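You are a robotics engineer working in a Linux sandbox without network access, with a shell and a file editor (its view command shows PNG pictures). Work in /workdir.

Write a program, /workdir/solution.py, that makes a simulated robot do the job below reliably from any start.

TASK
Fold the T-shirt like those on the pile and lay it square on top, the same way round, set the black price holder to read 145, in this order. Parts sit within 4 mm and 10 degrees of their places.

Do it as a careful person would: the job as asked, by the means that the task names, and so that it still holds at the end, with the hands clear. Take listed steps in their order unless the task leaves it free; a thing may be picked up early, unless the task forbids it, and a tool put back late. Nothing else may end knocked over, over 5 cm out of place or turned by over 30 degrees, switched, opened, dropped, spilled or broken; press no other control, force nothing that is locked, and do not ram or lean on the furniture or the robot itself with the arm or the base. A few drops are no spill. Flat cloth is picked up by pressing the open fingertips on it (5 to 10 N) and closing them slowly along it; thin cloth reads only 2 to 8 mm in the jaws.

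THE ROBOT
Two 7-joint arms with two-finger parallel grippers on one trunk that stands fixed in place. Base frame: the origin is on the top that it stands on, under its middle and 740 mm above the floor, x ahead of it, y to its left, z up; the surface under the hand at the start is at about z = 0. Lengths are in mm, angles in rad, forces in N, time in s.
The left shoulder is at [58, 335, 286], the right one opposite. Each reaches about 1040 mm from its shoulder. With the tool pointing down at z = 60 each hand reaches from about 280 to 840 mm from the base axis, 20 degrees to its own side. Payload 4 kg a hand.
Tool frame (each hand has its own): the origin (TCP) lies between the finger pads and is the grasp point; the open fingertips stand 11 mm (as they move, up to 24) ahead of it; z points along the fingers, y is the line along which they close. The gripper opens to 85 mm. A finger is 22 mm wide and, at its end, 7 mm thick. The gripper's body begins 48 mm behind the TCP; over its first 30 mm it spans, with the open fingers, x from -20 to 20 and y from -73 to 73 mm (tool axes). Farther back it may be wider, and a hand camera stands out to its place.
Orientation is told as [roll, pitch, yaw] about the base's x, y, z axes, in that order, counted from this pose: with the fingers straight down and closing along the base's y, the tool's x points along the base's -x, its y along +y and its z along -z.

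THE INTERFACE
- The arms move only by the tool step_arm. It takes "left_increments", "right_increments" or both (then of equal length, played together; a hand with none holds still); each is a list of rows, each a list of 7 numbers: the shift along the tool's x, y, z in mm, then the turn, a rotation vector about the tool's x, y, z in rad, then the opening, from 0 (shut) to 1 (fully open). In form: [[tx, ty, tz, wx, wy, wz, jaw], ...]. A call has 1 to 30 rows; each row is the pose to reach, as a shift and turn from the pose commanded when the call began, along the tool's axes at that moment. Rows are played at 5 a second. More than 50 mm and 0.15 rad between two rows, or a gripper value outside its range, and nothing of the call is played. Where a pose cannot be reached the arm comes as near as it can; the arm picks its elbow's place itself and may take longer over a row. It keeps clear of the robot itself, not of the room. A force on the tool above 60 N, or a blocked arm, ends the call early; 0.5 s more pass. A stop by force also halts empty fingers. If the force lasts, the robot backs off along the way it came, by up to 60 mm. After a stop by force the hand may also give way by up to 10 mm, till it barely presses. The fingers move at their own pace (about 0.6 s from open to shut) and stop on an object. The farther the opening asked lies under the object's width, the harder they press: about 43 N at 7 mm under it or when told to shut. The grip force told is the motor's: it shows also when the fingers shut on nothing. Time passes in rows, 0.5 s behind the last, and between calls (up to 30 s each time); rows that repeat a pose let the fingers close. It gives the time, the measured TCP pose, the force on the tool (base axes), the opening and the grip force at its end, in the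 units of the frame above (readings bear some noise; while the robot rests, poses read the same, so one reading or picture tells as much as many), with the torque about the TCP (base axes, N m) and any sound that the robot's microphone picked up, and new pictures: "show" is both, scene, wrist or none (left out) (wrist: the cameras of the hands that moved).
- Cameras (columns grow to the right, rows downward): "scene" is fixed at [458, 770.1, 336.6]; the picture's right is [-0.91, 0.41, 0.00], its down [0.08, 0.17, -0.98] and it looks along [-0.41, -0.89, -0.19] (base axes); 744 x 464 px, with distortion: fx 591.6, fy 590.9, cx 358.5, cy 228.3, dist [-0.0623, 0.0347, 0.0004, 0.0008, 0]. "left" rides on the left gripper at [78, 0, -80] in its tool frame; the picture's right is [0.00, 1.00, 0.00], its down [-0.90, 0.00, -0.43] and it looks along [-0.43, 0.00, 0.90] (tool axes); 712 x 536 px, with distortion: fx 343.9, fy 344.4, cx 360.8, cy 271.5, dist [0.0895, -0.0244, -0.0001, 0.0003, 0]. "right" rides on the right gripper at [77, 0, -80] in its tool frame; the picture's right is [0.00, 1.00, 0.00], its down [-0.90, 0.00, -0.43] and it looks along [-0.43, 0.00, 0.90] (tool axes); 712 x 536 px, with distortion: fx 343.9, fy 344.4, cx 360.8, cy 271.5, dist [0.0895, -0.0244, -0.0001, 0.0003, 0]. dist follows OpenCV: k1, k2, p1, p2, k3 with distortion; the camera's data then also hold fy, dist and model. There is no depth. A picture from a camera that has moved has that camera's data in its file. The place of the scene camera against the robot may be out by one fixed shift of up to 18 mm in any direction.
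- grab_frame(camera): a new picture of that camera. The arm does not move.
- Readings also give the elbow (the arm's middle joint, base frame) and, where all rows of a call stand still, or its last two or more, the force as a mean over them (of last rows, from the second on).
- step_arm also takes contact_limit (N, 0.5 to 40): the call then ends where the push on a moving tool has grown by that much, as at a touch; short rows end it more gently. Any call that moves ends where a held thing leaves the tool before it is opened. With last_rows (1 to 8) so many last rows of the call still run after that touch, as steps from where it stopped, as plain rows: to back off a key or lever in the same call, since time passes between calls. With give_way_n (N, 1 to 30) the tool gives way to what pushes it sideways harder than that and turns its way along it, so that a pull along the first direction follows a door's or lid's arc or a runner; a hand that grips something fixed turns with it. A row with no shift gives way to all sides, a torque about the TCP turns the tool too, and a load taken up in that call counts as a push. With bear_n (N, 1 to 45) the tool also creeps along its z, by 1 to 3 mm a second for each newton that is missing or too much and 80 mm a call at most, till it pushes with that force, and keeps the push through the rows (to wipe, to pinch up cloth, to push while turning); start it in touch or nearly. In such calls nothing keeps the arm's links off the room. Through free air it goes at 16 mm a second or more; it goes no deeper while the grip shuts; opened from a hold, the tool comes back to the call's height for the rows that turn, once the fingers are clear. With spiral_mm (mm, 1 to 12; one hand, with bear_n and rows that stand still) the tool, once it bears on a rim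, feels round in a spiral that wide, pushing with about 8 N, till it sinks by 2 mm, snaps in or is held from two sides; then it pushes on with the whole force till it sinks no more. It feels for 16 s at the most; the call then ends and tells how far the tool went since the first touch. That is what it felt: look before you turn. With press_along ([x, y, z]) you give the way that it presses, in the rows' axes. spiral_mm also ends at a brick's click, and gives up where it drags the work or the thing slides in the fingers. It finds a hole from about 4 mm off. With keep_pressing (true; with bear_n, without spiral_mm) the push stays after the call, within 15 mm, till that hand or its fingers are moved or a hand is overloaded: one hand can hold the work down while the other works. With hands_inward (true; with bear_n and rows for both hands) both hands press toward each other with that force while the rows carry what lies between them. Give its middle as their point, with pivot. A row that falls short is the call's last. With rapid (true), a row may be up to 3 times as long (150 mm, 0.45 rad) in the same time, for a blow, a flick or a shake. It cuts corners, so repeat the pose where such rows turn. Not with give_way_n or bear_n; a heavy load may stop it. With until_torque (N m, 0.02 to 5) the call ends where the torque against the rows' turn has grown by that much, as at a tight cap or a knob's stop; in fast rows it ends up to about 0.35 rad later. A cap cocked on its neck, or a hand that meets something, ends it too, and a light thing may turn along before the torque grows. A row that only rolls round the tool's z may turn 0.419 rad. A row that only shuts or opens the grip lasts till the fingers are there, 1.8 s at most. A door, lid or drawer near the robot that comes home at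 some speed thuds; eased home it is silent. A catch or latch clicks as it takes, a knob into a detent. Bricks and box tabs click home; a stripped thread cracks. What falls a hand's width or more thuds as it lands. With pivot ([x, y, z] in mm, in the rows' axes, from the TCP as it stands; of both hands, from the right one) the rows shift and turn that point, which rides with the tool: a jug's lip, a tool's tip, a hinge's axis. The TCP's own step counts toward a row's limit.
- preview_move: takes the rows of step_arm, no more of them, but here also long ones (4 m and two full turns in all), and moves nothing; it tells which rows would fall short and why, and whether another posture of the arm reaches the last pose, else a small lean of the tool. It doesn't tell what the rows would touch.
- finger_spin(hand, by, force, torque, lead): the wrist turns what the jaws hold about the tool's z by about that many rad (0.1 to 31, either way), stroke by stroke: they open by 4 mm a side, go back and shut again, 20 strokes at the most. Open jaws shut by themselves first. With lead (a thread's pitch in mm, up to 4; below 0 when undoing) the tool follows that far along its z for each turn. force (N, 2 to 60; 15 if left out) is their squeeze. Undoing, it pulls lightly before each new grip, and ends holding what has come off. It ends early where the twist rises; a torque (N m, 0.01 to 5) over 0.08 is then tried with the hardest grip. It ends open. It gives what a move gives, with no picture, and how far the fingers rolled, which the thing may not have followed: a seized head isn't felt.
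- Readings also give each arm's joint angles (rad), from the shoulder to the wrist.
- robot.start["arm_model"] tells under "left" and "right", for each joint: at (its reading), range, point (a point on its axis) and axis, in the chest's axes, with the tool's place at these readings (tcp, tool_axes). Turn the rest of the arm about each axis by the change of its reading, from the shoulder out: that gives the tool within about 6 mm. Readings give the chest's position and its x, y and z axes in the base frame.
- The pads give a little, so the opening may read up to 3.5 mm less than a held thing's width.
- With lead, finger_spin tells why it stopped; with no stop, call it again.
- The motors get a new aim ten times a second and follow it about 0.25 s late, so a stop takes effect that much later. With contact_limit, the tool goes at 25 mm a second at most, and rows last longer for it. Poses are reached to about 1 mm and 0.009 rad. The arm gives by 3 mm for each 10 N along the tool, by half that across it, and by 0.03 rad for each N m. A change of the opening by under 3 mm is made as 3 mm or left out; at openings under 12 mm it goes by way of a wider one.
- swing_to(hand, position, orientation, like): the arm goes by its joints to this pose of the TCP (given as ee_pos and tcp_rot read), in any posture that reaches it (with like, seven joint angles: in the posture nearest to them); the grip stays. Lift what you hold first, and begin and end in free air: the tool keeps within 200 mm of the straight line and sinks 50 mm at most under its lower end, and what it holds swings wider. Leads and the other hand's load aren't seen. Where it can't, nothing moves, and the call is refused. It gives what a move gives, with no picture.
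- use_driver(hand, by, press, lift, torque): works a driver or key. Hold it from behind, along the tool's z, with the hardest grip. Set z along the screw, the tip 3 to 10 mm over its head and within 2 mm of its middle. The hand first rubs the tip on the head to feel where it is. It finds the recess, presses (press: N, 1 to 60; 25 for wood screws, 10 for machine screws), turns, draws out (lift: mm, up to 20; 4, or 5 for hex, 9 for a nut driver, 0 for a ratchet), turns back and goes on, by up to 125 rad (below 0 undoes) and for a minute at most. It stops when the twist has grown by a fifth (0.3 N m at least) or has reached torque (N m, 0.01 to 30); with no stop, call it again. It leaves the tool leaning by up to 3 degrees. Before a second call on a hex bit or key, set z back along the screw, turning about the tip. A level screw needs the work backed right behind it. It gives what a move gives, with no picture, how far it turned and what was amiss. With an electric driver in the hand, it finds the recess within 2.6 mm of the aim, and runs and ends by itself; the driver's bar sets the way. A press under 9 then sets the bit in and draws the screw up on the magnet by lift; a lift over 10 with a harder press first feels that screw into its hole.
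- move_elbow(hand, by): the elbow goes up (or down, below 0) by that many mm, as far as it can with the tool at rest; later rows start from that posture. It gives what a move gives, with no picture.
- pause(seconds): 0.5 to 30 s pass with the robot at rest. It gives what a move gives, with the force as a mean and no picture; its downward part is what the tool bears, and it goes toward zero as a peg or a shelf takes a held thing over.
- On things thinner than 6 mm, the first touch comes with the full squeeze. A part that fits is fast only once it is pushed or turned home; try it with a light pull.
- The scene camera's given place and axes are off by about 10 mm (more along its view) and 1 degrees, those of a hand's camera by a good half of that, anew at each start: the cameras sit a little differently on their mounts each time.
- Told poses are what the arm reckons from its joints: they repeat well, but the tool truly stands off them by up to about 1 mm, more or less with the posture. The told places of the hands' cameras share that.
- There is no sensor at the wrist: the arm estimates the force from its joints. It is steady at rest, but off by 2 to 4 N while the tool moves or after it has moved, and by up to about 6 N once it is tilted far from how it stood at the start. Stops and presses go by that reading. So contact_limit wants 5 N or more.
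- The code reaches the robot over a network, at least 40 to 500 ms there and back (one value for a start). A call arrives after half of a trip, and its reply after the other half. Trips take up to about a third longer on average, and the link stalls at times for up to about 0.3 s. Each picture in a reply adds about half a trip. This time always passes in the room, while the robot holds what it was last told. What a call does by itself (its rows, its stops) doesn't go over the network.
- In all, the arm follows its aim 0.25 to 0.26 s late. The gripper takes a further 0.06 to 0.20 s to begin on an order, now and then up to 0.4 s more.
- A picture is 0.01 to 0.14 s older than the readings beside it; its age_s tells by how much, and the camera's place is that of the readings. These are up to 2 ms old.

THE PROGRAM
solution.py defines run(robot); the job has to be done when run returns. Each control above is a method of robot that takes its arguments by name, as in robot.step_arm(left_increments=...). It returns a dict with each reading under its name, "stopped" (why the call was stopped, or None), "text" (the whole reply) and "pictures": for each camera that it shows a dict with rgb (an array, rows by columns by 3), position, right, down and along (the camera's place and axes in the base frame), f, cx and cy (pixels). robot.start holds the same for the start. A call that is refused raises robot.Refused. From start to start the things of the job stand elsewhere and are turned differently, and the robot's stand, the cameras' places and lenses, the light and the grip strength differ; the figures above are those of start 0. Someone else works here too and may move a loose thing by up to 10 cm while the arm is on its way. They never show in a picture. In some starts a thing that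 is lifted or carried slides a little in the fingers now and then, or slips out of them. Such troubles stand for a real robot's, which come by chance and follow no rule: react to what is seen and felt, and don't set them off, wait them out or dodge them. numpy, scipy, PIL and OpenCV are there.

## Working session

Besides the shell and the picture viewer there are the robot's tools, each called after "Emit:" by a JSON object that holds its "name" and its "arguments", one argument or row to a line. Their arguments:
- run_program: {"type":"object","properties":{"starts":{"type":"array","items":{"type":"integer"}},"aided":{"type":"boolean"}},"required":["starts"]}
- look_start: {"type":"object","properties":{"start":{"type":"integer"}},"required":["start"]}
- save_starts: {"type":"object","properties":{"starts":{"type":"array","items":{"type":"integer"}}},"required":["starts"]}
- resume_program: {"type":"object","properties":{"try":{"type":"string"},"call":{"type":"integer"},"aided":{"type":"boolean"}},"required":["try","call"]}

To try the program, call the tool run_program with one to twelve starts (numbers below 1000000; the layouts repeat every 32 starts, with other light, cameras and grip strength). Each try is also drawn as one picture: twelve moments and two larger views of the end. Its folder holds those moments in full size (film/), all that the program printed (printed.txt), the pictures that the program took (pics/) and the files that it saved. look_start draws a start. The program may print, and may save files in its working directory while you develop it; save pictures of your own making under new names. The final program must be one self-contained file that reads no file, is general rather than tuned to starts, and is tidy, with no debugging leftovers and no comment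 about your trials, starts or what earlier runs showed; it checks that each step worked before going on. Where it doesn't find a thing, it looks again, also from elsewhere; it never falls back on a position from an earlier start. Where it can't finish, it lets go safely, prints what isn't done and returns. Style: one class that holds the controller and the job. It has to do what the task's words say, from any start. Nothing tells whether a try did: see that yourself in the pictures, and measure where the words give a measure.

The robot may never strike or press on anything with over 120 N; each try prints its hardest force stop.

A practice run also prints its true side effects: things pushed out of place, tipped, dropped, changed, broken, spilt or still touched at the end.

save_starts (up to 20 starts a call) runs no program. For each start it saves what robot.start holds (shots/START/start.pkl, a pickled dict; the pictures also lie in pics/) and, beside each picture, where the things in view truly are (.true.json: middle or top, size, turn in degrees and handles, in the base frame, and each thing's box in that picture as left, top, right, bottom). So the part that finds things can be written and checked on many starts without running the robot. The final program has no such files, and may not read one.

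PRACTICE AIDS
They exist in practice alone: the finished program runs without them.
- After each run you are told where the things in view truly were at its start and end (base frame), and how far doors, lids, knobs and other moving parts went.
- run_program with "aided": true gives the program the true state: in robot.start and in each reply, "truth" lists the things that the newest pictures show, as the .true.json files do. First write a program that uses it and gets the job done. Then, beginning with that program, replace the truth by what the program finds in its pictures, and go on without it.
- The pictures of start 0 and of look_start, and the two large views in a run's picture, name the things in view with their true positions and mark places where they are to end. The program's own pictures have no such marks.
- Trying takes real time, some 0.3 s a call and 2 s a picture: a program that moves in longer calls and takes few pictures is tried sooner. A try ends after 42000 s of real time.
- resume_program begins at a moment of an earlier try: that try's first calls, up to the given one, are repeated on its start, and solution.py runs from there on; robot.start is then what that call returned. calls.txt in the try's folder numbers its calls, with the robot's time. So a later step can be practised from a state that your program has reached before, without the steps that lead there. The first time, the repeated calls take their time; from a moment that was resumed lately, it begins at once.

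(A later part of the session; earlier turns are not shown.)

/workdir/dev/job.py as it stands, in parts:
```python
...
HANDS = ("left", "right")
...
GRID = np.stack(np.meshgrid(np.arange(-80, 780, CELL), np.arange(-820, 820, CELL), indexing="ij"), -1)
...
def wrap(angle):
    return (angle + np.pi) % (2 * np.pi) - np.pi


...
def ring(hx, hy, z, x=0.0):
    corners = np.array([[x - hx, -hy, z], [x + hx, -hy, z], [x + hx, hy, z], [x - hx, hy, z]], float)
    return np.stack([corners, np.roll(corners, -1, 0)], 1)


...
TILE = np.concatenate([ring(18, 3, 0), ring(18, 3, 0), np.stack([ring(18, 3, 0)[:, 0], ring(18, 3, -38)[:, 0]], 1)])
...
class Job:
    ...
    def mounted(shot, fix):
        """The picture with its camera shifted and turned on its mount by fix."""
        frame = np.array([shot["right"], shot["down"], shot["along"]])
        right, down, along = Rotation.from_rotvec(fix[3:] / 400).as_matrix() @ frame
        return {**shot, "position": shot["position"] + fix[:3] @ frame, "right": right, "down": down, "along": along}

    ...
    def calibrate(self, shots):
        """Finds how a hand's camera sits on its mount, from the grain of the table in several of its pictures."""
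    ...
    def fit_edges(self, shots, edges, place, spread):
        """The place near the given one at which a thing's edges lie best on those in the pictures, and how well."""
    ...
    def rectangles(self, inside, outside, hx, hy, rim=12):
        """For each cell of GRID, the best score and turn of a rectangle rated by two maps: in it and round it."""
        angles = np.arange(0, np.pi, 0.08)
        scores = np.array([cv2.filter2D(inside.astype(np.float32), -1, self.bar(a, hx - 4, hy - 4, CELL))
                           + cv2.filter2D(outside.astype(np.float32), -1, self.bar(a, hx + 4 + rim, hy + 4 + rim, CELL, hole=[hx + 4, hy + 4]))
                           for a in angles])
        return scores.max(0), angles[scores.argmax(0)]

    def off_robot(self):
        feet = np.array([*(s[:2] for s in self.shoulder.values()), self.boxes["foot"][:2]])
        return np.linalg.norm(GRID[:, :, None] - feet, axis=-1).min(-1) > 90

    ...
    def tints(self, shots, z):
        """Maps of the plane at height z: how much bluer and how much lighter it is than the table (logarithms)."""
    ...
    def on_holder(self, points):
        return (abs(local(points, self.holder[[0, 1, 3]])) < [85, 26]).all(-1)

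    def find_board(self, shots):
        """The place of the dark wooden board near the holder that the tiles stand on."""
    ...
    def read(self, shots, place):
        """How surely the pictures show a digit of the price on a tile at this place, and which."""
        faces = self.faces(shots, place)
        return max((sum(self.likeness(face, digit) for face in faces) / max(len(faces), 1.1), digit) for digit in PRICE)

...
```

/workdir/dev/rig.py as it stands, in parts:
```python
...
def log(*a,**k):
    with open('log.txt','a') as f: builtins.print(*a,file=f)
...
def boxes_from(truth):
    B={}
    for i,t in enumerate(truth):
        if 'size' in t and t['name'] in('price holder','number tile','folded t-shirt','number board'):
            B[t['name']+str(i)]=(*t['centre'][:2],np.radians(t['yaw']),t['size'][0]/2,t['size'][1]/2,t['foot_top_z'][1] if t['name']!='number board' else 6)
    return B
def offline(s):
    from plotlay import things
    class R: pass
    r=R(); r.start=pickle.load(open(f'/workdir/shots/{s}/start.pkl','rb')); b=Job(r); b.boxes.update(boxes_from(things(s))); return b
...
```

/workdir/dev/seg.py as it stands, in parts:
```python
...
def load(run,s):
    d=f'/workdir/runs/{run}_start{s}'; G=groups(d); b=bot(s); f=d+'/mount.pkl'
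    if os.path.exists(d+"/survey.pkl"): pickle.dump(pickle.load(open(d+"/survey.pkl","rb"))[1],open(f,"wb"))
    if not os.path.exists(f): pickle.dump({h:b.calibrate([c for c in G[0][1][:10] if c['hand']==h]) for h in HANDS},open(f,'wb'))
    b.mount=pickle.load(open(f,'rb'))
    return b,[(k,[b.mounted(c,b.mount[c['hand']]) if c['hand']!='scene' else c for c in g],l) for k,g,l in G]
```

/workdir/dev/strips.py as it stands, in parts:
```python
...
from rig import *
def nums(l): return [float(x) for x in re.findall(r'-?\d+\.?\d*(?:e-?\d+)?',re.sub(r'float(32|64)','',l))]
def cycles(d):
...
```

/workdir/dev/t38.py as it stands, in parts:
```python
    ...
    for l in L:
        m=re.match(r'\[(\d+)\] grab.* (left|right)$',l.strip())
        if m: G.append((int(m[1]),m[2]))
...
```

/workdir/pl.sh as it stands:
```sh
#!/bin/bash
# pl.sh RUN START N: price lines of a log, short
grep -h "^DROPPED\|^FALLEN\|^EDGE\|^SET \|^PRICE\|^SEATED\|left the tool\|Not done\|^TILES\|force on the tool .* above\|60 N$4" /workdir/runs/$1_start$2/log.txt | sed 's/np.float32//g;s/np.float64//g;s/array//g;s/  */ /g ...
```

```bash
cd /workdir && for s in 258 259 292 297; do echo "== $s"; ./pl.sh 052 $s 1,34p >/dev/null 2>&1; ./pl.sh 052 $s 1,34; done
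```

```text
== 258
TILES {'5':  453.53 -598.97 65.03 1.56 0.  -0.  '4':  392.97 -559.67 65.85 1.58 0.  -0.01 '1':  452.2  -518.77 65.85 1.58 -0.
TILES {'5':  453.46 -598.83 65.34 1.57 0.  -0.01 '1':  452.33 -518.78 65.86 1.58 -0.  -0. }
DROPPED 0.3
TILES {'5':  453.48 -598.9  65.16 1.57 0.  -0. }
SEATED {'1': 0.02 '4' '4': 0.94 '4' '5': 0.91 '5'}
FALLEN  436. -524. 12. 3.04 0. 0.   433.98 -521.91 21.12 3.22 0.27 0.01 0.77 435.0 -521.0 17.0 94.0 74
EDGE  0.53 -0.11 4.37 0.  -0.01 0.  36.0
214 step t=432.9 T=429 l390480330-0.00.0-0.0F21-2g85.3 r458-333114-1.75-0.10.0F0-11g26.1 stopped in row 13 right hand: the he
SET -0.43 -0.34 0.4  -0.01 0.  0.  26.1
EDGE -0.13 -0.13 11.83 0.  0.  0.  48.4
EDGE -0.1  -0.1  5.51 0.  -0.  -0.01 26.1
EDGE  1.25 -0.01 2.65 0.  0.  0.  26.1
TILES {}
SEATED {'1': 0.02 '5' '4': 0.94 '4' '5': 0.91 '5'}
FALLEN  440. -370. 12. 1.6 0. 0.   443.06 -367.69 6.46 1.59 -0. -0.01 0.74 443.0 -367.0 3.0 -179.0 90
EDGE  0.07 -0.42 5.54 0.  0.  -0.  36.0
SET -0.07 -0.32 0.3  -0.  -0.  -0.  36.0
EDGE -0.18 -0.28 0.22 0.01 0.  -0.  36.0
SET  0.46 -0.27 10.98 -0.  -0.  0.  36.0
EDGE  0.22 -0.04 0.38 0.  0.  0.  36.0
SET  0.48 0.3  4.18 -0.  0.  -0.01 36.0
EDGE  0.35 -0.04 0.16 0.  0.  -0.  36.0
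SET  0.36 -0.38 17.32 0.  -0.  -0.  36.0
EDGE  0.15 0.07 0.08 0.  0.  -0.  26.4
TILES {}
SEATED {'1': 0.02 '4' '4': 0.94 '4' '5': 0.91 '5'}
FALLEN  454. -200. 12. 2. 0. 0.  453.45 -198.34 6.96 2.16 -0. 0.02 0.79 453.0 -198.0 3.0 -146.0 90
EDGE -0.27 -0.18 5.44 0.01 0.  -0.  36.0
SET -0.76 0.21 -0.1  -0.  0.  -0.  36.0
EDGE -0.67 0.6  -0.1  0.  -0.  -0.  36.0
SET -0.3  0.65 10.42 -0.  -0.  -0.  36.0
EDGE -0.3  -0.81 0.12 0.  -0.  0.  36.0
SET  0.75 0.19 4.09 -0.  0.  0.  36.0
EDGE -0.47 0.18 0.26 0.  0.  0.  36.0
== 259
TILES {'5':  77.6  187.51 63.94 4.81 0.  0.  '4': 141.99 154.46 64.09 4.82 -0.  -0.  '1':  87.02 107.62 64.31 4.83 -0.  0. }
DROPPED 0.6
TILES {'5':  77.27 187.49 63.76 4.82 0.  0.01 '1':  86.66 107.51 63.93 4.84 -0.  0. }
TILES {'5':  77.43 187.54 64.15 4.82 0.  0. }
SEATED {'1': 0.94 '1' '4': 0.13 '4' '5': 0.93 '5'}
FALLEN 190. 164. 12. 1.52 0. 0.  211.48 159.03 20.58 1.44 0.2 0.11 0.4 198.0 163.0 24.0 -49.0 90
FALLEN 256. 280. 12. 0.4 0. 0.  258.22 274.25 17.9 0.84 -0.36 0.13 0.36 198.0 163.0 24.0 -49.0 90
FALLEN 258. 26. 12. 0.08 0. 0.  244.27 32.35 14.9 0.16 -1.15 -0.23 0.46 233.0 42.0 44.0 -96.0 2
TILES {}
SEATED {'1': 0.94 '1' '4': 0.13 '4' '5': 0.94 '5'}
FALLEN 190. 164. 12. 1.52 0. 0.  197.42 163.28 24.07 1.65 0.03 -1.4  0.53 198.0 163.0 24.0 -49.0 90
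FALLEN 256. 280. 12. 0.32 0. 0.  251.52 279.97 17.73 0.59 -0.38 -0.9  0.37 198.0 163.0 24.0 -49.0 90
FALLEN 258. 30. 12. 0.16 0. 0.  241.87 33.09 11.34 0.27 -1.22 -0.34 0.47 233.0 42.0 44.0 -96.0 2
TILES {}
SEATED {'1': 0.94 '1' '4': 0.13 '4' '5': 0.93 '5'}
FALLEN 190. 166. 12. 1.6 0. 0.  213.32 162.19 18.44 1.66 -0.01 0.24 0.44 198.0 163.0 24.0 -49.0 90
FALLEN 258. 282. 12. 0.32 0. 0.  265.39 283.99 18.32 0.38 -0.99 0.21 0.37 198.0 163.0 24.0 -49.0 90
FALLEN 258. 30. 12. 0.08 0. 0.  240.67 34.18 12.71 0.2 -1.27 -0.33 0.48 233.0 42.0 44.0 -96.0 2
TILES {}
SEATED {'1': 0.94 '1' '4': 0.14 '4' '5': 0.93 '5'}
FALLEN 190. 164. 12. 1.6 0. 0.  172.38 162.3 28.91 1.54 -0.49 0.15 0.41 198.0 163.0 24.0 -49.0 90
FALLEN 258. 280. 12. 0.32 0. 0.  265.01 283.62 10.69 0.46 -1.06 0.06 0.36 198.0 163.0 24.0 -49.0 90
FALLEN 258. 24. 12. 2.96 0. 0.  246.06 32.53 15.91 2.91 -1.37 0.1  0.52 233.0 42.0 44.0 -96.0 2
TILES {}
SEATED {'1': 0.94 '1' '4': 0.13 '4' '5': 0.93 '5'}
FALLEN 190. 164. 12. 1.6 0. 0.  168.42 157.99 14.76 1.68 -0.04 0.12 0.44 198.0 163.0 24.0 -49.0 90
FALLEN 258. 280. 12. 0.32 0. 0.  261.85 280.24 24.57 0.73 0.53 -0.44 0.36 198.0 163.0 24.0 -49.0 90
FALLEN 258. 30. 12. 0.16 0. 0.  244.39 31.14 6.79 -0.01 1.24 0.16 0.47 233.0 42.0 44.0 -96.0 2
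TILES {}
SEATED {'1': 0.94 '1' '4': 0.13 '4' '5': 0.94 '5'}
FALLEN 190. 164. 12. 1.52 0. 0.  175.34 163.97 36.69 1.71 0.14 -0.01 0.41 198.0 163.0 24.0 -49.0 90
FALLEN 258. 280. 12. 0.24 0. 0.  262.33 280.72 23.79 0.73 0.57 -0.48 0.36 198.0 163.0 24.0 -49.0 90
FALLEN 258. 30. 12. 0.08 0. 0.  245.85 32.53 14.85 -0.29 1.37 -0.16 0.49 233.0 42.0 44.0 -96.0 2
TILES {}
== 292
TILES {'5':  455.8  -589.5  64.92 1.66 0.  -0.  '4':  392.4  -555.57 65.18 1.67 0.  -0.01 '1':  447.83 -509.76 65.15 1.68 0. 
TILES {'5':  456.16 -589.5  64.74 1.65 0.01 0.  '1':  448.21 -509.75 65.05 1.68 0.  -0. }
TILES {'5':  455.98 -589.46 65.27 1.65 0.01 0. }
DROPPED 0.6
SEATED {'1': 0.95 '1' '4': 0.94 '4' '5': 0.01 '4'}
FALLEN  416. -470. 12. 1.04 0. 0.   414.37 -470.74 11.38 1.05 0.02 -0.  0.69 414.0 -471.0 9.0 150.0 90
EDGE  0.67 -0.79 12.12 0.  -0.  -0.  26.4
EDGE  0.82 -0.59 3.42 0.01 0.01 0.  48.4
EDGE -0.07 0.46 9.88 0.  -0.  0.  26.0
EDGE  0.11 -0.63 6.75 0.  0.  -0.  37.5
TILES {}
SEATED {'1': 0.95 '1' '4': 0.94 '4' '5': 0.03 '4'}
FALLEN  414. -464. 12. 1.28 0. 0.   413.65 -465.71 13.73 1.21 0.01 0.01 0.71 414.0 -466.0 9.0 160.0 90
EDGE -0.55 0.44 4.47 0.01 -0.  0.  36.0
SET -0.07 0.24 0.5  0.  -0.  0.  36.0
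EDGE -0.06 0.06 0.42 -0.  -0.  0.  36.0
335 step t=701.9 T=661 l390480330-0.00.00.0F001g85.2 r466-2421192.10.93-0.0F0-30g25.7 stopped in row 1 right hand: the held t
SET  0.25 -0.45 1.58 0.  -0.  -0.  25.7
TILES {}
SEATED {'1': 0.95 '1' '4': 0.95 '4' '5': 0.02 '5'}
FALLEN  472. -246. 12. 2.08 0. 0.   472.58 -244.39 7.46 2.09 0. 0.03 0.67 473.0 -245.0 3.0 30.0 90
EDGE  0.41 -0.76 4.34 -0.  0.  0.01 36.0
SET -0.44 -0.03 0.5  -0.  -0.  -0.  36.0
EDGE  0.93 -0.45 0.02 0.  -0.  -0.  36.0
SET  0.21 0.51 11.25 0.  -0.01 -0.  36.0
TILES {'5':  470.55 -247.48 58.88 0.53 0.  -0. }
473 step t=998.7 T=934 r312-4581290.51.04-0.02F00-1g0.0 stopped in row 7 right hand: the held thing left the tool; the comman
SEATED {'1': 0.95 '1' '4': 0.95 '4' '5': 0.01 '5'}
FALLEN  244. -678. 12. 0.32 0. 0.   236.66 -681.38 10.59 0.3 0.95 -0.32 0.33 222.0 -520.0 42.0 29.0 3
FALLEN  250. -592. 12. 1.36 0. 0.   219.85 -536.78 38.43 0.8 -1.31 -0.95 0.35 222.0 -520.0 42.0 29.0 3
FALLEN  392. -212. 12. 0.88 0. 0.   384.7 -212.43 11.33 0.88 0.15 -0.24 0.38 474.0 -316.0 18.0 38.0 90
TILES {}
SEATED {'1': 0.95 '1' '4': 0.95 '4' '5': 0.03 '4'}
FALLEN  240. -678. 12. 0.08 0. 0.   237.69 -686.73 10.82 0.16 0.78 0.37 0.38 222.0 -520.0 42.0 29.0 3
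== 297
TILES {'1':  463.21 -516.08 64.31 1.51 -0.  -0.  '5':  458.68 -596.1  64.15 1.51 0.  -0.01 '4':  400.97 -552.66 64.29 1.52 0.
DROPPED 0.0
TILES {'5':  460.23 -596.03 64.12 1.5  -0.  -0.01 '1':  464.21 -515.97 64.27 1.52 -0.  0. }
TILES {'5':  460.17 -595.84 64.23 1.49 0.  -0.01}
SEATED {'1': 0.95 '1' '4': 0.00 '5' '5': 0.94 '5'}
FALLEN  412. -494. 12. 2. 0. 0.  412.9 -494.18 12.76 2.02 0. -0.  0.7 413.0 -493.0 9.0 -154.0 90
EDGE  0.15 -0.33 4.94 0.01 -0.  0.  36.0
SET -0.73 0.35 0.1  -0.  0.  -0.  36.0
EDGE -0.  -0.54 -0.32 -0.  -0.  0.01 36.0
SET  0.58 -0.16 12.01 0.  -0.  0.  36.0
EDGE  0.1  0.33 -0.11 0.  -0.  0.01 36.0
SET  1.03 0.34 4.24 0.  -0.  -0.  36.0
EDGE  0.8  -0.35 0.32 -0.  -0.  -0.  36.0
SET -0.05 0.38 21.71 0.  -0.  -0.  36.0
TILES {'4':  471.44 -258.98 58.43 3.64 -0.  -0. }
308 step t=591.3 T=563 r425-325116-0.24-0.01.01F-10-1g0.0 stopped in row 7 right hand: the held thing left the tool; the comm
SEATED {'1': 0.95 '1' '4': 0.00 '5' '5': 0.94 '5'}
FALLEN  446. -298. 12. 3.04 0. 0.   437.47 -285.47 4.43 3.22 0.81 -0.27 0.3 443.0 -297.0 29.0 -177.0 0
FALLEN  242. -682. 12. 0.24 0. 0.   238.56 -688.95 8.99 0.26 0.95 0.53 0.4 243.0 -555.0 43.0 33.0 3
FALLEN  462. -716. 12. 1.44 0. 0.   463.42 -728.77 30.91 1.4 0.74 0.15 0.11 323.0 -502.0 47.0 33.0 3
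TILES {}
SEATED {'1': 0.95 '1' '4': 0.00 '5' '5': 0.94 '5'}
FALLEN  242. -682. 12. 0.24 0. 0.   236.54 -689.1 12.54 0.19 0.9 0.5  0.39 243.0 -555.0 43.0 33.0 3
FALLEN  446. -298. 12. 3.04 0. 0.   438.08 -285.88 5.42 3.22 0.82 -0.29 0.31 443.0 -297.0 29.0 -177.0 0
FALLEN  378. -222. 12. 0.64 0. 0.   379.05 -219.39 20.16 0.83 0.22 0.71 0.36 443.0 -297.0 29.0 -177.0 0
TILES {}
SEATED {'1': 0.95 '1' '4': -0.00 '5' '5': 0.94 '5'}
FALLEN  240. -682. 12. 0.24 0. 0.   234.27 -689.63 11.76 0.25 0.91 0.46 0.4 243.0 -555.0 43.0 33.0 3
FALLEN  446. -300. 12. 3.04 0. 0.   439.93 -287.82 18.53 3.35 0.83 -0.05 0.29 443.0 -297.0 29.0 -177.0 0
FALLEN  380. -220. 12. 0.56 0. 0.   379.6 -221.5 14.41 0.84 0.06 0.93 0.37 443.0 -297.0 29.0 -177.0 0
TILES {}
SEATED {'1': 0.95 '1' '4': 0.00 '5' '5': 0.94 '5'}
FALLEN  240. -682. 12. 0.24 0. 0.   236.04 -690.03 15.76 0.2 0.81 0.45 0.38 243.0 -555.0 43.0 33.0 3
FALLEN  440. -298. 12. 2.96 0. 0.   440.39 -285.27 7.86 2.99 0.82 -0.34 0.27 443.0 -297.0 29.0 -177.0 0
```

```bash
cd /workdir && grep -n "left the tool" runs/052_start*/log.txt | cut -c1-330; echo; n=$(grep -n "left the tool" runs/052_start297/log.txt | head -1 | cut -d: -f1); sed -n "$((n-9)),$((n+2))p" runs/052_start297/log.txt | cut -c1-200; echo;  n=$(grep -n "left the tool" runs/052_start292/log.txt | tail -1 | cut -d: -f1); sed -n "$((n-9)),$((n+2))p" runs/052_start292/log.txt | cut -c1-200
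```

```text
runs/052_start258/log.txt:240:[214] step t=432.9 T=429 l[390,480,330][-0.0,0.0,-0.0]F[2,1,-2]g85.3 r[458,-333,114][-1.75,-0.1,0.0]F[0,-1,1]g26.1 stopped in row 13 (right hand): the held thing left the tool; the commanded pose is now the measured one heard: thud | stopped in row 13 (right hand): the held thing left the tool; the 
runs/052_start292/log.txt:376:[335] step t=701.9 T=661 l[390,480,330][-0.0,0.0,0.0]F[0,0,1]g85.2 r[466,-242,119][2.1,0.93,-0.0]F[0,-3,0]g25.7 stopped in row 1 (right hand): the held thing left the tool; the commanded pose is now the measured one heard: thud | stopped in row 1 (right hand): the held thing left the tool; the comma
runs/052_start292/log.txt:530:[473] step t=998.7 T=934 r[312,-458,129][0.51,0.04,-0.02]F[0,0,-1]g0.0 stopped in row 7 (right hand): the held thing left the tool; the commanded pose is now the measured one heard: thud | stopped in row 7 (right hand): the held thing left the tool; the commanded pose is now the measured one
runs/052_start297/log.txt:349:[308] step t=591.3 T=563 r[425,-325,116][-0.24,-0.01,0.01]F[-1,0,-1]g0.0 stopped in row 7 (right hand): the held thing left the tool; the commanded pose is now the measured one heard: thud | stopped in row 7 (right hand): the held thing left the tool; the commanded pose is now the measured one

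READ [(np.float32(0.95), '4', [471.0, -259.0]), (np.float32(0.95), '4', [471.0, -259.0]), (np.float32(0.25), '4', [378.0, -171.0]), (np.float32(0.2), '4', [334.0, -252.0]), (np.float32(0.15), '5', [37
TILES {'4': array([ 471.44, -258.98,   58.43,    3.64,   -0.  ,   -0.  ])}
HOLDS [[1.77, -3.14, 0.0], [4.38, -3.14, -0.15], [5.22, -3.14, 0.15], [7.01, -3.14, -0.3]]
[302] step t=582.6 T=555 l[390,480,331][0.0,0.0,0.0]F[0,-1,0]g85.3 r[471,-259,103][0.49,-0.01,0.01]F[-1,1,-1]g25.6  
[303] step t=583.5 T=556 r[472,-259,70][0.5,-0.0,0.0]F[0,0,-1]g25.6  
[304] step t=585.7 T=557 r[472,-259,32][0.5,-0.0,0.0]F[0,1,-2]g25.6  
[305] step t=587.0 T=558 r[471,-259,32][0.5,-0.0,0.0]F[0,2,-2]g6.1  
[306] step t=588.2 T=560 r[471,-258,53][0.5,0.0,0.0]F[1,1,-1]g6.1  
[307] step t=589.4 T=561 r[472,-259,113][0.5,-0.0,-0.0]F[0,0,-1]g6.1  
[308] step t=591.3 T=563 r[425,-325,116][-0.24,-0.01,0.01]F[-1,0,-1]g0.0 stopped in row 7 (right hand): the held thing left the tool; the commanded pose is now the measured one heard: thud | stopped i
INHAND [ 11.7 -30.6 110.9] -177.0 0 0.0
[309] step t=592.9 T=564 r[422,-324,186][-0.24,-0.01,0.01]F[-1,1,-1]g0.0  

READ [(np.float32(0.94), '5', [471.0, -247.0]), (np.float32(0.94), '5', [471.0, -247.0]), (np.float32(0.39), '1', [399.0, -167.0]), (np.float32(0.22), '4', [397.0, -167.0]), (np.float32(0.19), '5', [3
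TILES {'5': array([ 470.55, -247.48,   58.88,    0.53,    0.  ,   -0.  ])}
HOLDS [[1.14, 0.0, 0.0], [3.8, 0.0, -0.15], [4.89, 0.0, 0.15], [5.69, -3.14, -0.15]]
[467] step t=989.5 T=926 l[389,480,331][0.0,0.0,0.0]F[0,0,2]g85.2 r[471,-247,103][0.53,0.0,0.0]F[1,0,0]g25.7  
[468] step t=990.5 T=927 r[470,-247,70][0.53,-0.0,0.0]F[0,1,1]g25.7  
[469] step t=992.8 T=928 r[471,-248,33][0.53,-0.01,-0.0]F[0,0,0]g25.7  
[470] step t=994.3 T=930 r[471,-248,34][0.53,-0.01,-0.0]F[0,0,0]g5.9  
[471] step t=995.5 T=931 r[470,-247,53][0.53,-0.0,0.0]F[0,-1,-1]g5.9  
[472] step t=996.6 T=932 r[471,-248,113][0.53,-0.01,-0.0]F[-2,0,0]g5.9  
[473] step t=998.7 T=934 r[312,-458,129][0.51,0.04,-0.02]F[0,0,-1]g0.0 stopped in row 7 (right hand): the held thing left the tool; the commanded pose is now the measured one heard: thud | stopped in 
INHAND [-64.4   7.6 105.7] 29.0 3 0.0
[474] step t=1000.5 T=936 r[309,-458,199][0.51,0.04,-0.02]F[0,1,1]g0.0  
```

```bash
cd /workdir && for r in 048 049 050 051 052; do echo "== $r"; for d in runs/${r}_start*; do s=${d##*start}; echo -n "$s:$(grep -c 'left the tool' $d/log.txt) "; done; echo; done; grep -h "left the tool" runs/04[89]_start*/log.txt runs/05[01]_start*/log.txt | cut -c1-190 | head -30
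```

```text
== 048
192:0 193:0 195:0 200:0 203:0 207:1 210:0 212:1 214:1 217:3 218:0 221:0 
== 049
224:0 227:1 230:0 233:0 236:0 245:0 
== 050
256:0 257:0 258:0 260:0 
== 051
258:0 259:1 261:0 262:2 263:0 264:0 266:0 277:1 
== 052
258:1 259:0 262:0 289:0 292:2 297:1 
[45] step t=118.3 T=1862 l[238,-71,321][-1.23,-0.0,0.0]F[2,0,1]g3.6 r[455,-203,98][1.11,0.0,-0.0]F[-2,-1,0]g0.8 stopped in row 3 (right hand): the held thing left the tool; the commanded pos
[61] step t=176.9 T=2283 l[213,-83,109][-2.28,-0.01,-0.0]F[2,-1,0]g0.0 r[412,-230,105][1.3,-0.0,0.01]F[-1,0,0]g2.8 stopped in row 4 (left hand): the held thing left the tool; the commanded p
[108] step t=305.0 T=3313 l[596,-166,39][1.5,-0.01,-0.12]F[-2,0,-1]g3.2 r[590,-307,42][-1.66,-0.0,0.1]F[1,-2,-1]g0.0 stopped in row 4 (right hand): the held thing left the tool; the commande
[106] step t=306.3 T=3404 l[569,-122,40][-1.58,0.12,0.11]F[-2,0,0]g0.0 r[562,-261,42][-1.58,-0.11,0.06]F[3,-2,0]g0.0 stopped in row 3 (right hand): the held thing left the tool; the commande
[177] step t=514.7 T=5137 l[400,-58,451][-2.39,-0.0,0.11]F[1,0,-1]g0.0 r[399,-352,457][-0.78,0.01,-0.0]F[2,-1,-1]g4.4 stopped in row 3 (left hand): the held thing left the tool; the commande
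[277] step t=809.6 T=7015 l[401,44,439][-0.38,0.01,-0.0]F[0,0,0]g2.3 r[400,-454,441][0.47,-0.0,-0.0]F[2,-2,0]g0.0 stopped in row 6 (right hand): the held thing left the tool; the commanded p
[88] step t=183.8 T=194 r[245,130,81][1.46,0.05,0.0]F[-1,1,-2]g0.0 stopped in row 5 (right hand): the held thing left the tool; the commanded pose is now the measured one stopped in row 5 (r
[280] step t=576.2 T=559 r[465,-191,118][2.21,0.96,0.0]F[-2,0,-2]g25.9 stopped in row 7 (right hand): the held thing left the tool; the commanded pose is now the measured one heard: thud | s
[208] step t=378.9 T=421 r[169,-546,4][-1.23,-0.0,-0.1]F[-1,-2,2]g26.5 stopped in row 1 (right hand): the held thing left the tool; the commanded pose is now the measured one stopped in row 
[234] step t=427.9 T=465 r[169,-547,-2][0.34,-0.09,0.0]F[0,-1,2]g49.5 stopped in row 1 (right hand): the held thing left the tool; the commanded pose is now the measured one stops so far: 1,
[99] step t=238.8 T=248 r[164,162,130][2.28,0.03,0.02]F[-2,-2,-1]g0.0 stopped in row 6 (right hand): the held thing left the tool; the commanded pose is now the measured one stopped in row 6
```

```bash
cd /workdir/dev && cat t37.py | head -30; ls ../runs/052_start292/fallen*.pkl | wc -l; grep -n "^FALLEN\|^SEATED" ../runs/052_start292/log.txt | cut -c1-60 | sed -n 7,12p; awk 'NR>=575 && NR<=615' ../runs/052_start292/log.txt | grep -o "^\[[0-9]*\] grab.*" | awk '{print $1,$NF}' | tr '\n' ' '
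```

```text
from rig import *
b=Job.__new__(Job); out=[]
for f,rough,t,true in pickle.load(open('fallen_index.pkl','rb')):
    if true: continue
    c=pickle.load(open(f,'rb'))[1]
    out.append(round(max(b.fit_edges(c,ring(29,18,0),rough+[0,0,20*abs(p),0,p,0],[4,4,4,.1,.15,.15])[1] for p in(0,-.3,.3,-.7,.7)),2))
print(np.sort(out))
12
572:SEATED {'1': (np.float32(0.95627373), '1'), '4': (np.flo
621:FALLEN [ 244.   -678.     12.      0.32    0.      0.  ]
631:FALLEN [ 250.   -592.     12.      1.36    0.      0.  ]
642:FALLEN [ 392.   -212.     12.      0.88    0.      0.  ]
685:SEATED {'1': (np.float32(0.95608234), '1'), '4': (np.flo
737:FALLEN [ 240.   -678.     12.      0.08    0.      0.  ]
[513] right [515] left [516] right [518] left [519] right [521] left [522] right [524] left [525] right [528] right [530] right [532] right [534] right [536] right [538] right [540] right [542] right [545] right [547] right [549] right [551] right 
```

```bash
cd /workdir/dev && cat > t40.py <<'E'
# index of surveys that precede a search for a fallen tile
from rig import *
import glob,re
out=[]
for d in sorted(glob.glob('../runs/05[012]_start*')):
    L=open(d+'/log.txt').read().split('\n'); grabs=[]; k=0; last=None; holder=None; seen=[]
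    for l in L:
        m=re.match(r'\[(\d+)\] grab.* (left|right)$',l.strip())
        if m:
            grabs.append((int(m[1]),m[2]))
            if len(grabs)>=10 and [g[1] for g in grabs[-10:]]==['left','right']*5: last=grabs[-10:]
        if l.startswith('HOLDER'): holder=np.array([float(x) for x in re.findall(r'-?\d+\.\d*',l)[:6]])
        if l.startswith('MAP'): lane=float(re.findall(r'-?\d+\.?\d*',l.replace('float64','').replace('float32',''))[-1])
        if l.startswith('FALLEN'):
            k+=1
            if last:
                sh=[pickle.load(open(f'{d}/m{n:03d}_{c}.pkl','rb')) for n,c in last]
                T={}
                for s in sh:
                    for t in s[1] or []:
                        if t['name']=='number tile' and (t['tilt']>20 or t['centre'][2]<32): T[tuple(t['centre'])]=t
                B=[t for s in sh for t in s[1] or [] if t['name']=='number board']
                for key,t in T.items():
                    if seen.count(key)<2: out.append((d,last,holder,lane,t,B[0] if B else None)); seen.append(key); print(d[8:],k,t['centre'],t['yaw'],t['tilt'],lane)
                last=None
pickle.dump(out,open('fallen_surveys.pkl','wb'))
E
python3 t40.py
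```

```text
050_start256 1 [110.0, 141.0, 17.0] 43.0 100 -138.18121014154613
050_start257 1 [336.0, -394.0, 3.0] -28.0 90 -234.17317581653927
050_start258 1 [379.0, -513.0, 9.0] 115.0 90 -223.00359993739238
050_start258 2 [379.0, -513.0, 9.0] 115.0 90 -223.00359993739238
050_start260 1 [319.0, -527.0, 12.0] -5.0 96 -251.5723628092124
051_start258 1 [409.0, -608.0, 14.0] 160.0 90 -222.57320291880143
051_start258 2 [478.0, -217.0, 3.0] -146.0 90 -222.57320291880143
051_start258 5 [478.0, -217.0, 3.0] -146.0 90 -222.57320291880143
051_start258 10 [283.0, -492.0, 44.0] 135.0 63 -222.57320291880143
051_start258 13 [283.0, -492.0, 44.0] 135.0 63 -222.57320291880143
051_start259 1 [181.0, 164.0, 9.0] -176.0 90 -198.51888905480067
051_start259 2 [476.0, -197.0, 3.0] -134.0 90 -198.51888905480067
051_start259 5 [476.0, -197.0, 3.0] -134.0 90 -198.51888905480067
051_start261 1 [437.0, -580.0, 9.0] 5.0 90 -247.26255870214885
051_start262 1 [169.0, -546.0, 3.0] 20.0 90 -237.4965849738851
051_start262 2 [482.0, -241.0, 3.0] 168.0 90 -237.4965849738851
051_start262 5 [482.0, -241.0, 3.0] 168.0 90 -237.4965849738851
051_start263 1 [475.0, -527.0, 12.0] 114.0 105 -237.98256939961266
051_start266 1 [499.0, -408.0, 3.0] -94.0 90 -200.71959190180138
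051_start277 1 [93.0, 178.0, 24.0] -18.0 90 -200.40658837883177
051_start277 1 [207.0, 28.0, 3.0] -176.0 90 -200.40658837883177
051_start277 2 [93.0, 178.0, 24.0] -18.0 90 -200.40658837883177
052_start258 1 [435.0, -521.0, 17.0] 94.0 74 -222.96946923438233
052_start258 2 [443.0, -367.0, 3.0] -179.0 90 -222.96946923438233
052_start258 3 [453.0, -198.0, 3.0] -146.0 90 -222.96946923438233
052_start259 1 [198.0, 163.0, 24.0] -49.0 90 -198.06379799790827
052_start259 4 [198.0, 163.0, 24.0] -49.0 90 -198.06379799790827
052_start262 1 [162.0, -531.0, 3.0] -151.0 90 -237.99636363636364
052_start289 1 [172.0, -522.0, 3.0] 133.0 90 -235.17656880478643
052_start292 1 [414.0, -471.0, 9.0] 150.0 90 -248.4983388704319
052_start292 2 [414.0, -466.0, 9.0] 160.0 90 -248.4983388704319
052_start292 3 [473.0, -245.0, 3.0] 30.0 90 -248.4983388704319
052_start292 4 [474.0, -316.0, 18.0] 38.0 90 -248.4983388704319
052_start292 7 [474.0, -316.0, 18.0] 38.0 90 -248.4983388704319
052_start297 1 [413.0, -493.0, 9.0] -154.0 90 -256.24538545059715
052_start297 2 [443.0, -297.0, 29.0] -177.0 0 -256.24538545059715
052_start297 5 [443.0, -297.0, 29.0] -177.0 0 -256.24538545059715
```

```bash
cd /workdir/dev && cat > t41.py <<'E'
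# cache the colour maps of those surveys
from rig import *
b=offline(1); out=[]; mounts={}
for d,last,holder,lane,t,B in pickle.load(open('fallen_surveys.pkl','rb')):
    sh={h:[{**pickle.load(open(f'{d}/m{n:03d}_{c}.pkl','rb'))[0],'open':True} for n,c in last if c==h] for h in HANDS}
    if d not in mounts: mounts[d]={h:b.calibrate(sh[h]) for h in HANDS}
    S=[b.mounted(s,mounts[d][h]) for h in HANDS for s in sh[h]]
    b.holder=holder; board=np.r_[B['centre'],0,0,0] if B else b.find_board(S)
    out.append((d[8:],{z:b.tints(S,float(z))[0].astype(np.float32) for z in(12,20)},holder,board,lane,t))
pickle.dump(out,open('fallen_maps.pkl','wb'))
ims=[]
for d,m,holder,board,lane,t in out:
    if t['centre'][2]>17.5:
        i,j=((np.array(t['centre'][:2])-GRID[0,0])/2).astype(int)
        ims.append(np.vstack([cv2.resize((255*np.clip(abs(m[z][i-40:i+40,j-40:j+40])/.2-.5,0,1)).astype(np.uint8),(160,160),interpolation=0) for z in(12,20)]))
cv2.imwrite('../view/a.jpg',np.hstack(ims))
E
time python3 t41.py
```

```text
real	0m58.704s
user	0m51.676s
sys	0m8.179s
```

View /workdir/view/a.jpg

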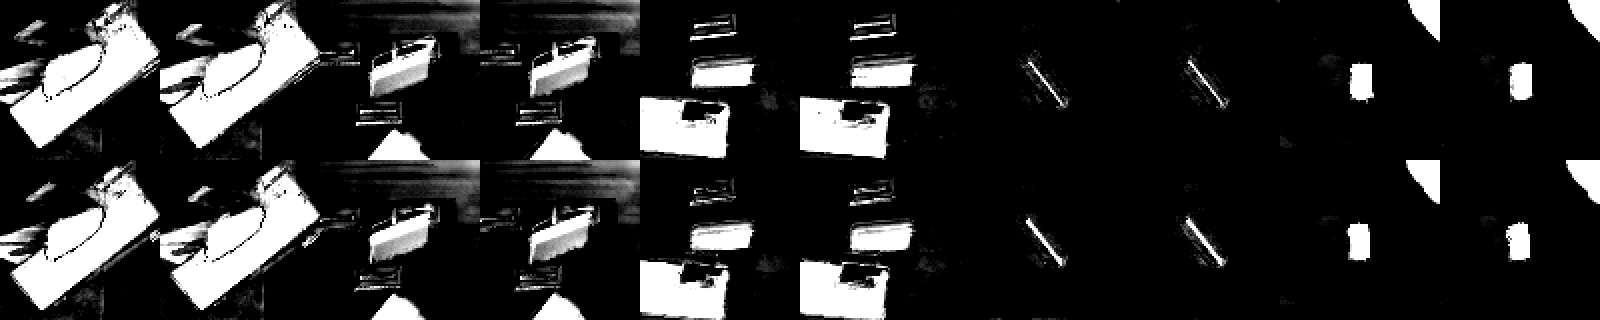

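```bash
cd /workdir/dev && cat > t42.py <<'E'
from rig import *
b=offline(1); R={}
for d,m,holder,board,lane,t in pickle.load(open('fallen_maps.pkl','rb')):
    b.holder=holder; spot=np.array([470,lane]); mid=(holder[:2]+board[:2])/2
    unlike=np.clip(abs(m[12])/.2-.5,0,1); off=b.off_robot()
    s1,a1=b.rectangles(unlike*off,1-unlike,29,18,6); s2,a2=b.rectangles(unlike*off,1-unlike,29,6,6)
    share=np.clip((GRID-spot)@(mid-spot)/((mid-spot)@(mid-spot)),0,1)
    prior=np.maximum(np.linalg.norm(GRID-spot-share[...,None]*(mid-spot),axis=-1)-60-110*share,0)/300+9*b.on_holder(GRID)
    row=[]
    for name,(sc,an) in dict(wide=(s1,a1),both=(np.maximum(s1,s2),np.where(s1>s2,a1,a2)),pen=(np.maximum(s1,s2-.15),np.where(s1>s2-.15,a1,a2))).items():
        sc=sc-prior; rank=None
        for k in range(8):
            best=np.unravel_index(sc.argmax(),sc.shape); e=np.linalg.norm(GRID[best]-t['centre'][:2])
            if e<22: rank=k; break
            sc[np.linalg.norm(GRID-GRID[best],axis=-1)<35]=-9
        row.append((rank,round(e),round(float(sc[best]),2),round(float(wrap(2*(an[best]-np.radians(t['yaw']+90)))/2),1)))
    print(d,t['centre'][2],row)
E
python3 t42.py | sed 's/np.float64//g'
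```

```text
050_start256 17.0 [(0, 4, 1.92, -0.1), (0, 4, 1.92, -0.1), (0, 4, 1.92, -0.1)]
050_start257 3.0 [(0, 6, 1.92, -0.2), (0, 6, 1.92, -0.2), (0, 6, 1.92, -0.2)]
050_start258 9.0 [(0, 1, 1.99, 0.0), (0, 1, 1.99, 0.0), (0, 1, 1.99, 0.0)]
050_start258 9.0 [(0, 3, 1.98, 0.0), (0, 3, 1.98, 0.0), (0, 3, 1.98, 0.0)]
050_start260 12.0 [(0, 5, 1.78, -0.0), (0, 5, 1.78, -0.0), (0, 5, 1.78, -0.0)]
051_start258 14.0 [(0, 2, 1.97, 0.1), (0, 2, 1.97, 0.1), (0, 2, 1.97, 0.1)]
051_start258 3.0 [(0, 1, 2.0, -0.0), (0, 1, 2.0, -0.0), (0, 1, 2.0, -0.0)]
051_start258 3.0 [(0, 1, 2.0, -0.0), (0, 1, 2.0, -0.0), (0, 1, 2.0, -0.0)]
051_start258 44.0 [(None, 57, -9.0, 1.4), (None, 328, -9.0, -0.8), (None, 67, -9.0, 0.3)]
051_start258 44.0 [(None, 28, -9.0, 1.4), (None, 59, -9.0, 1.5), (None, 48, -9.0, 1.1)]
051_start259 9.0 [(0, 2, 1.96, 0.0), (0, 2, 1.96, 0.0), (0, 2, 1.96, 0.0)]
051_start259 3.0 [(0, 3, 2.0, -0.1), (0, 3, 2.0, -0.1), (0, 3, 2.0, -0.1)]
051_start259 3.0 [(0, 3, 2.0, -0.1), (0, 3, 2.0, -0.1), (0, 3, 2.0, -0.1)]
051_start261 9.0 [(0, 1, 1.98, 0.0), (0, 1, 1.98, 0.0), (0, 1, 1.98, 0.0)]
051_start262 3.0 [(0, 6, 1.98, -0.1), (0, 6, 1.98, -0.1), (0, 6, 1.98, -0.1)]
051_start262 3.0 [(0, 1, 2.0, -0.0), (0, 1, 2.0, -0.0), (0, 1, 2.0, -0.0)]
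051_start262 3.0 [(0, 2, 2.0, -0.0), (0, 2, 2.0, -0.0), (0, 2, 2.0, -0.0)]
051_start263 12.0 [(0, 1, 1.99, 0.1), (0, 1, 1.99, 0.1), (0, 1, 1.99, 0.1)]
051_start266 3.0 [(0, 2, 1.99, -0.1), (0, 2, 1.99, -0.1), (0, 2, 1.99, -0.1)]
051_start277 24.0 [(1, 11, 1.69, 0.7), (1, 11, 1.69, 0.7), (1, 11, 1.69, 0.7)]
051_start277 3.0 [(0, 4, 1.83, 0.0), (0, 4, 1.83, 0.0), (0, 4, 1.83, 0.0)]
051_start277 24.0 [(0, 11, 1.67, 0.7), (0, 17, 1.67, 0.5), (0, 11, 1.67, 0.7)]
052_start258 17.0 [(0, 3, 1.99, -0.2), (0, 3, 1.99, -0.2), (0, 3, 1.99, -0.2)]
052_start258 3.0 [(0, 3, 2.0, 0.0), (0, 3, 2.0, 0.0), (0, 3, 2.0, 0.0)]
052_start258 3.0 [(0, 2, 1.99, -0.2), (0, 2, 1.99, -0.2), (0, 2, 1.99, -0.2)]
052_start259 24.0 [(0, 8, 1.79, 0.8), (0, 4, 1.82, 0.9), (0, 8, 1.79, 0.8)]
052_start259 24.0 [(0, 8, 1.79, 0.8), (0, 4, 1.82, 1.0), (0, 8, 1.79, 0.8)]
052_start262 3.0 [(0, 7, 1.98, 0.0), (0, 7, 1.98, 0.0), (0, 7, 1.98, 0.0)]
052_start289 3.0 [(0, 2, 1.97, -0.0), (0, 2, 1.97, -0.0), (0, 2, 1.97, -0.0)]
052_start292 9.0 [(0, 2, 2.0, -0.0), (0, 2, 2.0, -0.0), (0, 2, 2.0, -0.0)]
052_start292 9.0 [(0, 2, 2.0, 0.1), (0, 2, 2.0, 0.1), (0, 2, 2.0, 0.1)]
052_start292 3.0 [(0, 1, 2.0, -0.0), (0, 1, 2.0, -0.0), (0, 1, 2.0, -0.0)]
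052_start292 18.0 [(None, 134, -9.0, -1.3), (2, 4, 1.62, 1.5), (2, 4, 1.47, 1.5)]
052_start292 18.0 [(None, 328, -9.0, 1.4), (0, 4, 1.63, 1.5), (1, 4, 1.48, 1.5)]
052_start297 9.0 [(0, 1, 1.98, -0.0), (0, 1, 1.98, -0.0), (0, 1, 1.98, -0.0)]
052_start297 29.0 [(0, 3, 1.54, 1.4), (1, 3, 1.68, -1.5), (1, 3, 1.54, 1.4)]
052_start297 29.0 [(1, 1, 1.54, 1.4), (0, 3, 1.7, 1.4), (1, 3, 1.55, 1.4)]
```

```bash
cd /workdir/dev && cat > t43.py <<'E'
from rig import *
import glob
b=offline(1)
def upright(hx,d): return np.concatenate([ring(hx,3,0),ring(hx,3,0),np.stack([ring(hx,3,0)[:,0],ring(hx,3,-d)[:,0]],1)])
n={}
for f in sorted(glob.glob('../runs/05[012]_start*/fallen*.pkl')):
    (rough,place,fit),c,T=pickle.load(open(f,'rb')); t=min(T,key=lambda t:np.linalg.norm(t['centre'][:2]-rough[:2]),default=None)
    e=np.linalg.norm(t['centre'][:2]-rough[:2]) if t else 999
    kind='none' if e>25 else 'flat' if t['centre'][2]<17.5 else 'edge' if t['tilt']>80 else 'stand'
    key=(f[:22],kind); n[key]=n.get(key,0)+1
    if n[key]>(1 if kind=='flat' else 3) or not c: continue
    t0=time.time(); row=[]
    for M,z in((upright(29,26),39),(TILE,61)):
        p,q=max((b.fit_edges(c,M,np.r_[rough[:2],z,rough[3]+a,0,0],[7,7,3,.3,.01,.01]) for a in np.arange(4)*np.pi/4),key=lambda f:f[1])
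        row+=[round(float(q),2),p[:4].round(1).tolist() if q>.5 else '']
    print(f[8:21],kind,round(float(fit),2),*row,t['centre'] if e<25 else '',round(time.time()-t0))
E
python3 t43.py | sed 's/np.float64//g' | sort -k2,2 -s
```

```text
051_start277/ edge 0.43 0.7 [93.0, 179.6, 45.0, 1.9] 0.55 [96.6, 169.8, 45.8, 1.9] [93.0, 178.0, 24.0] 3
051_start277/ edge 0.42 0.71 [93.1, 179.5, 43.1, 1.9] 0.5 [97.1, 169.2, 45.8, 1.9] [93.0, 178.0, 24.0] 3
051_start277/ edge 0.44 0.7 [93.0, 179.5, 43.6, 1.9] 0.56 [64.6, 195.9, 37.6, 4.7] [93.0, 178.0, 24.0] 3
052_start259/ edge 0.4 0.6 [197.6, 162.7, 44.7, 1.7] 0.46  [198.0, 163.0, 24.0] 3
052_start259/ edge 0.41 0.56 [197.3, 163.6, 42.8, 1.7] 0.44  [198.0, 163.0, 24.0] 3
052_start259/ edge 0.44 0.64 [197.5, 162.4, 43.1, 1.7] 0.51 [198.6, 151.3, 43.0, 1.7] [198.0, 163.0, 24.0] 3
050_start256/ flat 0.68 0.39  0.35  [110.0, 141.0, 17.0] 3
050_start257/ flat 0.57 0.39  0.35  [336.0, -394.0, 3.0] 3
050_start258/ flat 0.75 0.38  0.36  [379.0, -513.0, 9.0] 3
050_start260/ flat 0.64 0.6 [302.4, -485.9, 32.8, 3.7] 0.48  [319.0, -527.0, 12.0] 3
051_start258/ flat 0.67 0.36  0.36  [409.0, -608.0, 14.0] 3
051_start259/ flat 0.66 0.39  0.47  [181.0, 164.0, 9.0] 3
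051_start261/ flat 0.68 0.43  0.37  [437.0, -580.0, 9.0] 3
051_start262/ flat 0.54 0.33  0.25  [169.0, -546.0, 3.0] 3
051_start263/ flat 0.57 0.36  0.32  [475.0, -527.0, 12.0] 3
051_start266/ flat 0.66 0.38  0.23  [499.0, -408.0, 3.0] 3
051_start277/ flat 0.63 0.38  0.37  [207.0, 28.0, 3.0] 3
052_start258/ flat 0.77 0.46  0.4  [435.0, -521.0, 17.0] 3
052_start262/ flat 0.63 0.32  0.29  [162.0, -531.0, 3.0] 3
052_start289/ flat 0.74 0.35  0.33  [172.0, -522.0, 3.0] 3
052_start292/ flat 0.69 0.47  0.37  [414.0, -471.0, 9.0] 3
052_start297/ flat 0.7 0.37  0.3  [413.0, -493.0, 9.0] 3
050_start257/ none 0.36 0.37  0.35   3
050_start257/ none 0.39 0.44  0.44   3
050_start257/ none 0.38 0.44  0.43   3
051_start258/ none 0.43 0.52 [316.0, -520.6, 33.7, 2.3] 0.49   3
051_start258/ none 0.35 0.36  0.34   3
051_start258/ none 0.42 0.52 [305.2, -517.9, 36.0, 2.3] 0.47   3
051_start259/ none 0.33 0.34  0.33   3
051_start259/ none 0.39 0.49  0.47   3
051_start259/ none 0.39 0.45  0.41   3
051_start262/ none 0.2 0.23  0.23   3
051_start262/ none 0.42 0.52 [223.5, -455.2, 30.6, 3.0] 0.49   3
051_start262/ none 0.38 0.37  0.36   3
051_start277/ none 0.44 0.46  0.5   3
051_start277/ none 0.43 0.46  0.48   3
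051_start277/ none 0.43 0.46  0.49   3
052_start259/ none 0.36 0.33  0.33   3
052_start259/ none 0.52 0.44  0.43   3
052_start259/ none 0.36 0.32  0.32   3
052_start292/ none 0.38 0.34  0.35   3
052_start292/ none 0.38 0.51 [242.2, -532.3, 30.7, 3.6] 0.46   3
052_start292/ none 0.37 0.32  0.29   3
052_start297/ none 0.37 0.3  0.25   3
052_start297/ none 0.38 0.35  0.33   3
052_start297/ none 0.35 0.33  0.33   3
050_start257/ stand 0.39 0.44  0.44  [281.0, -433.0, 46.0] 3
050_start257/ stand 0.39 0.42  0.45  [235.0, -516.0, 45.0] 3
050_start257/ stand 0.4 0.43  0.43  [281.0, -433.0, 46.0] 3
051_start258/ stand 0.47 0.51 [262.7, -452.6, 37.1, 2.2] 0.45  [247.0, -452.0, 43.0] 3
051_start258/ stand 0.43 0.49  0.46  [247.0, -452.0, 43.0] 3
051_start258/ stand 0.41 0.47  0.46  [268.0, -467.0, 45.0] 3
051_start259/ stand 0.51 0.45  0.42  [243.0, 41.0, 44.0] 3
051_start259/ stand 0.5 0.5  0.5 [246.9, 135.7, 60.4, 4.6] [254.0, 136.0, 47.0] 3
051_start259/ stand 0.5 0.49  0.41  [243.0, 41.0, 44.0] 3
051_start262/ stand 0.42 0.47  0.49  [318.0, -479.0, 47.0] 3
051_start262/ stand 0.42 0.47  0.45  [318.0, -479.0, 47.0] 3
051_start262/ stand 0.41 0.46  0.44  [318.0, -479.0, 47.0] 3
051_start277/ stand 0.43 0.45  0.43  [254.0, 111.0, 45.0] 3
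051_start277/ stand 0.43 0.46  0.44  [254.0, 111.0, 45.0] 3
051_start277/ stand 0.41 0.48  0.49  [254.0, 111.0, 45.0] 3
052_start297/ stand 0.27 0.29  0.5 [443.2, -298.9, 58.1, 3.2] [443.0, -297.0, 29.0] 3
052_start297/ stand 0.29 0.29  0.5 [443.3, -298.9, 59.1, 0.0] [443.0, -297.0, 29.0] 3
052_start297/ stand 0.3 0.32  0.54 [443.4, -299.0, 57.6, 6.3] [443.0, -297.0, 29.0] 3
```

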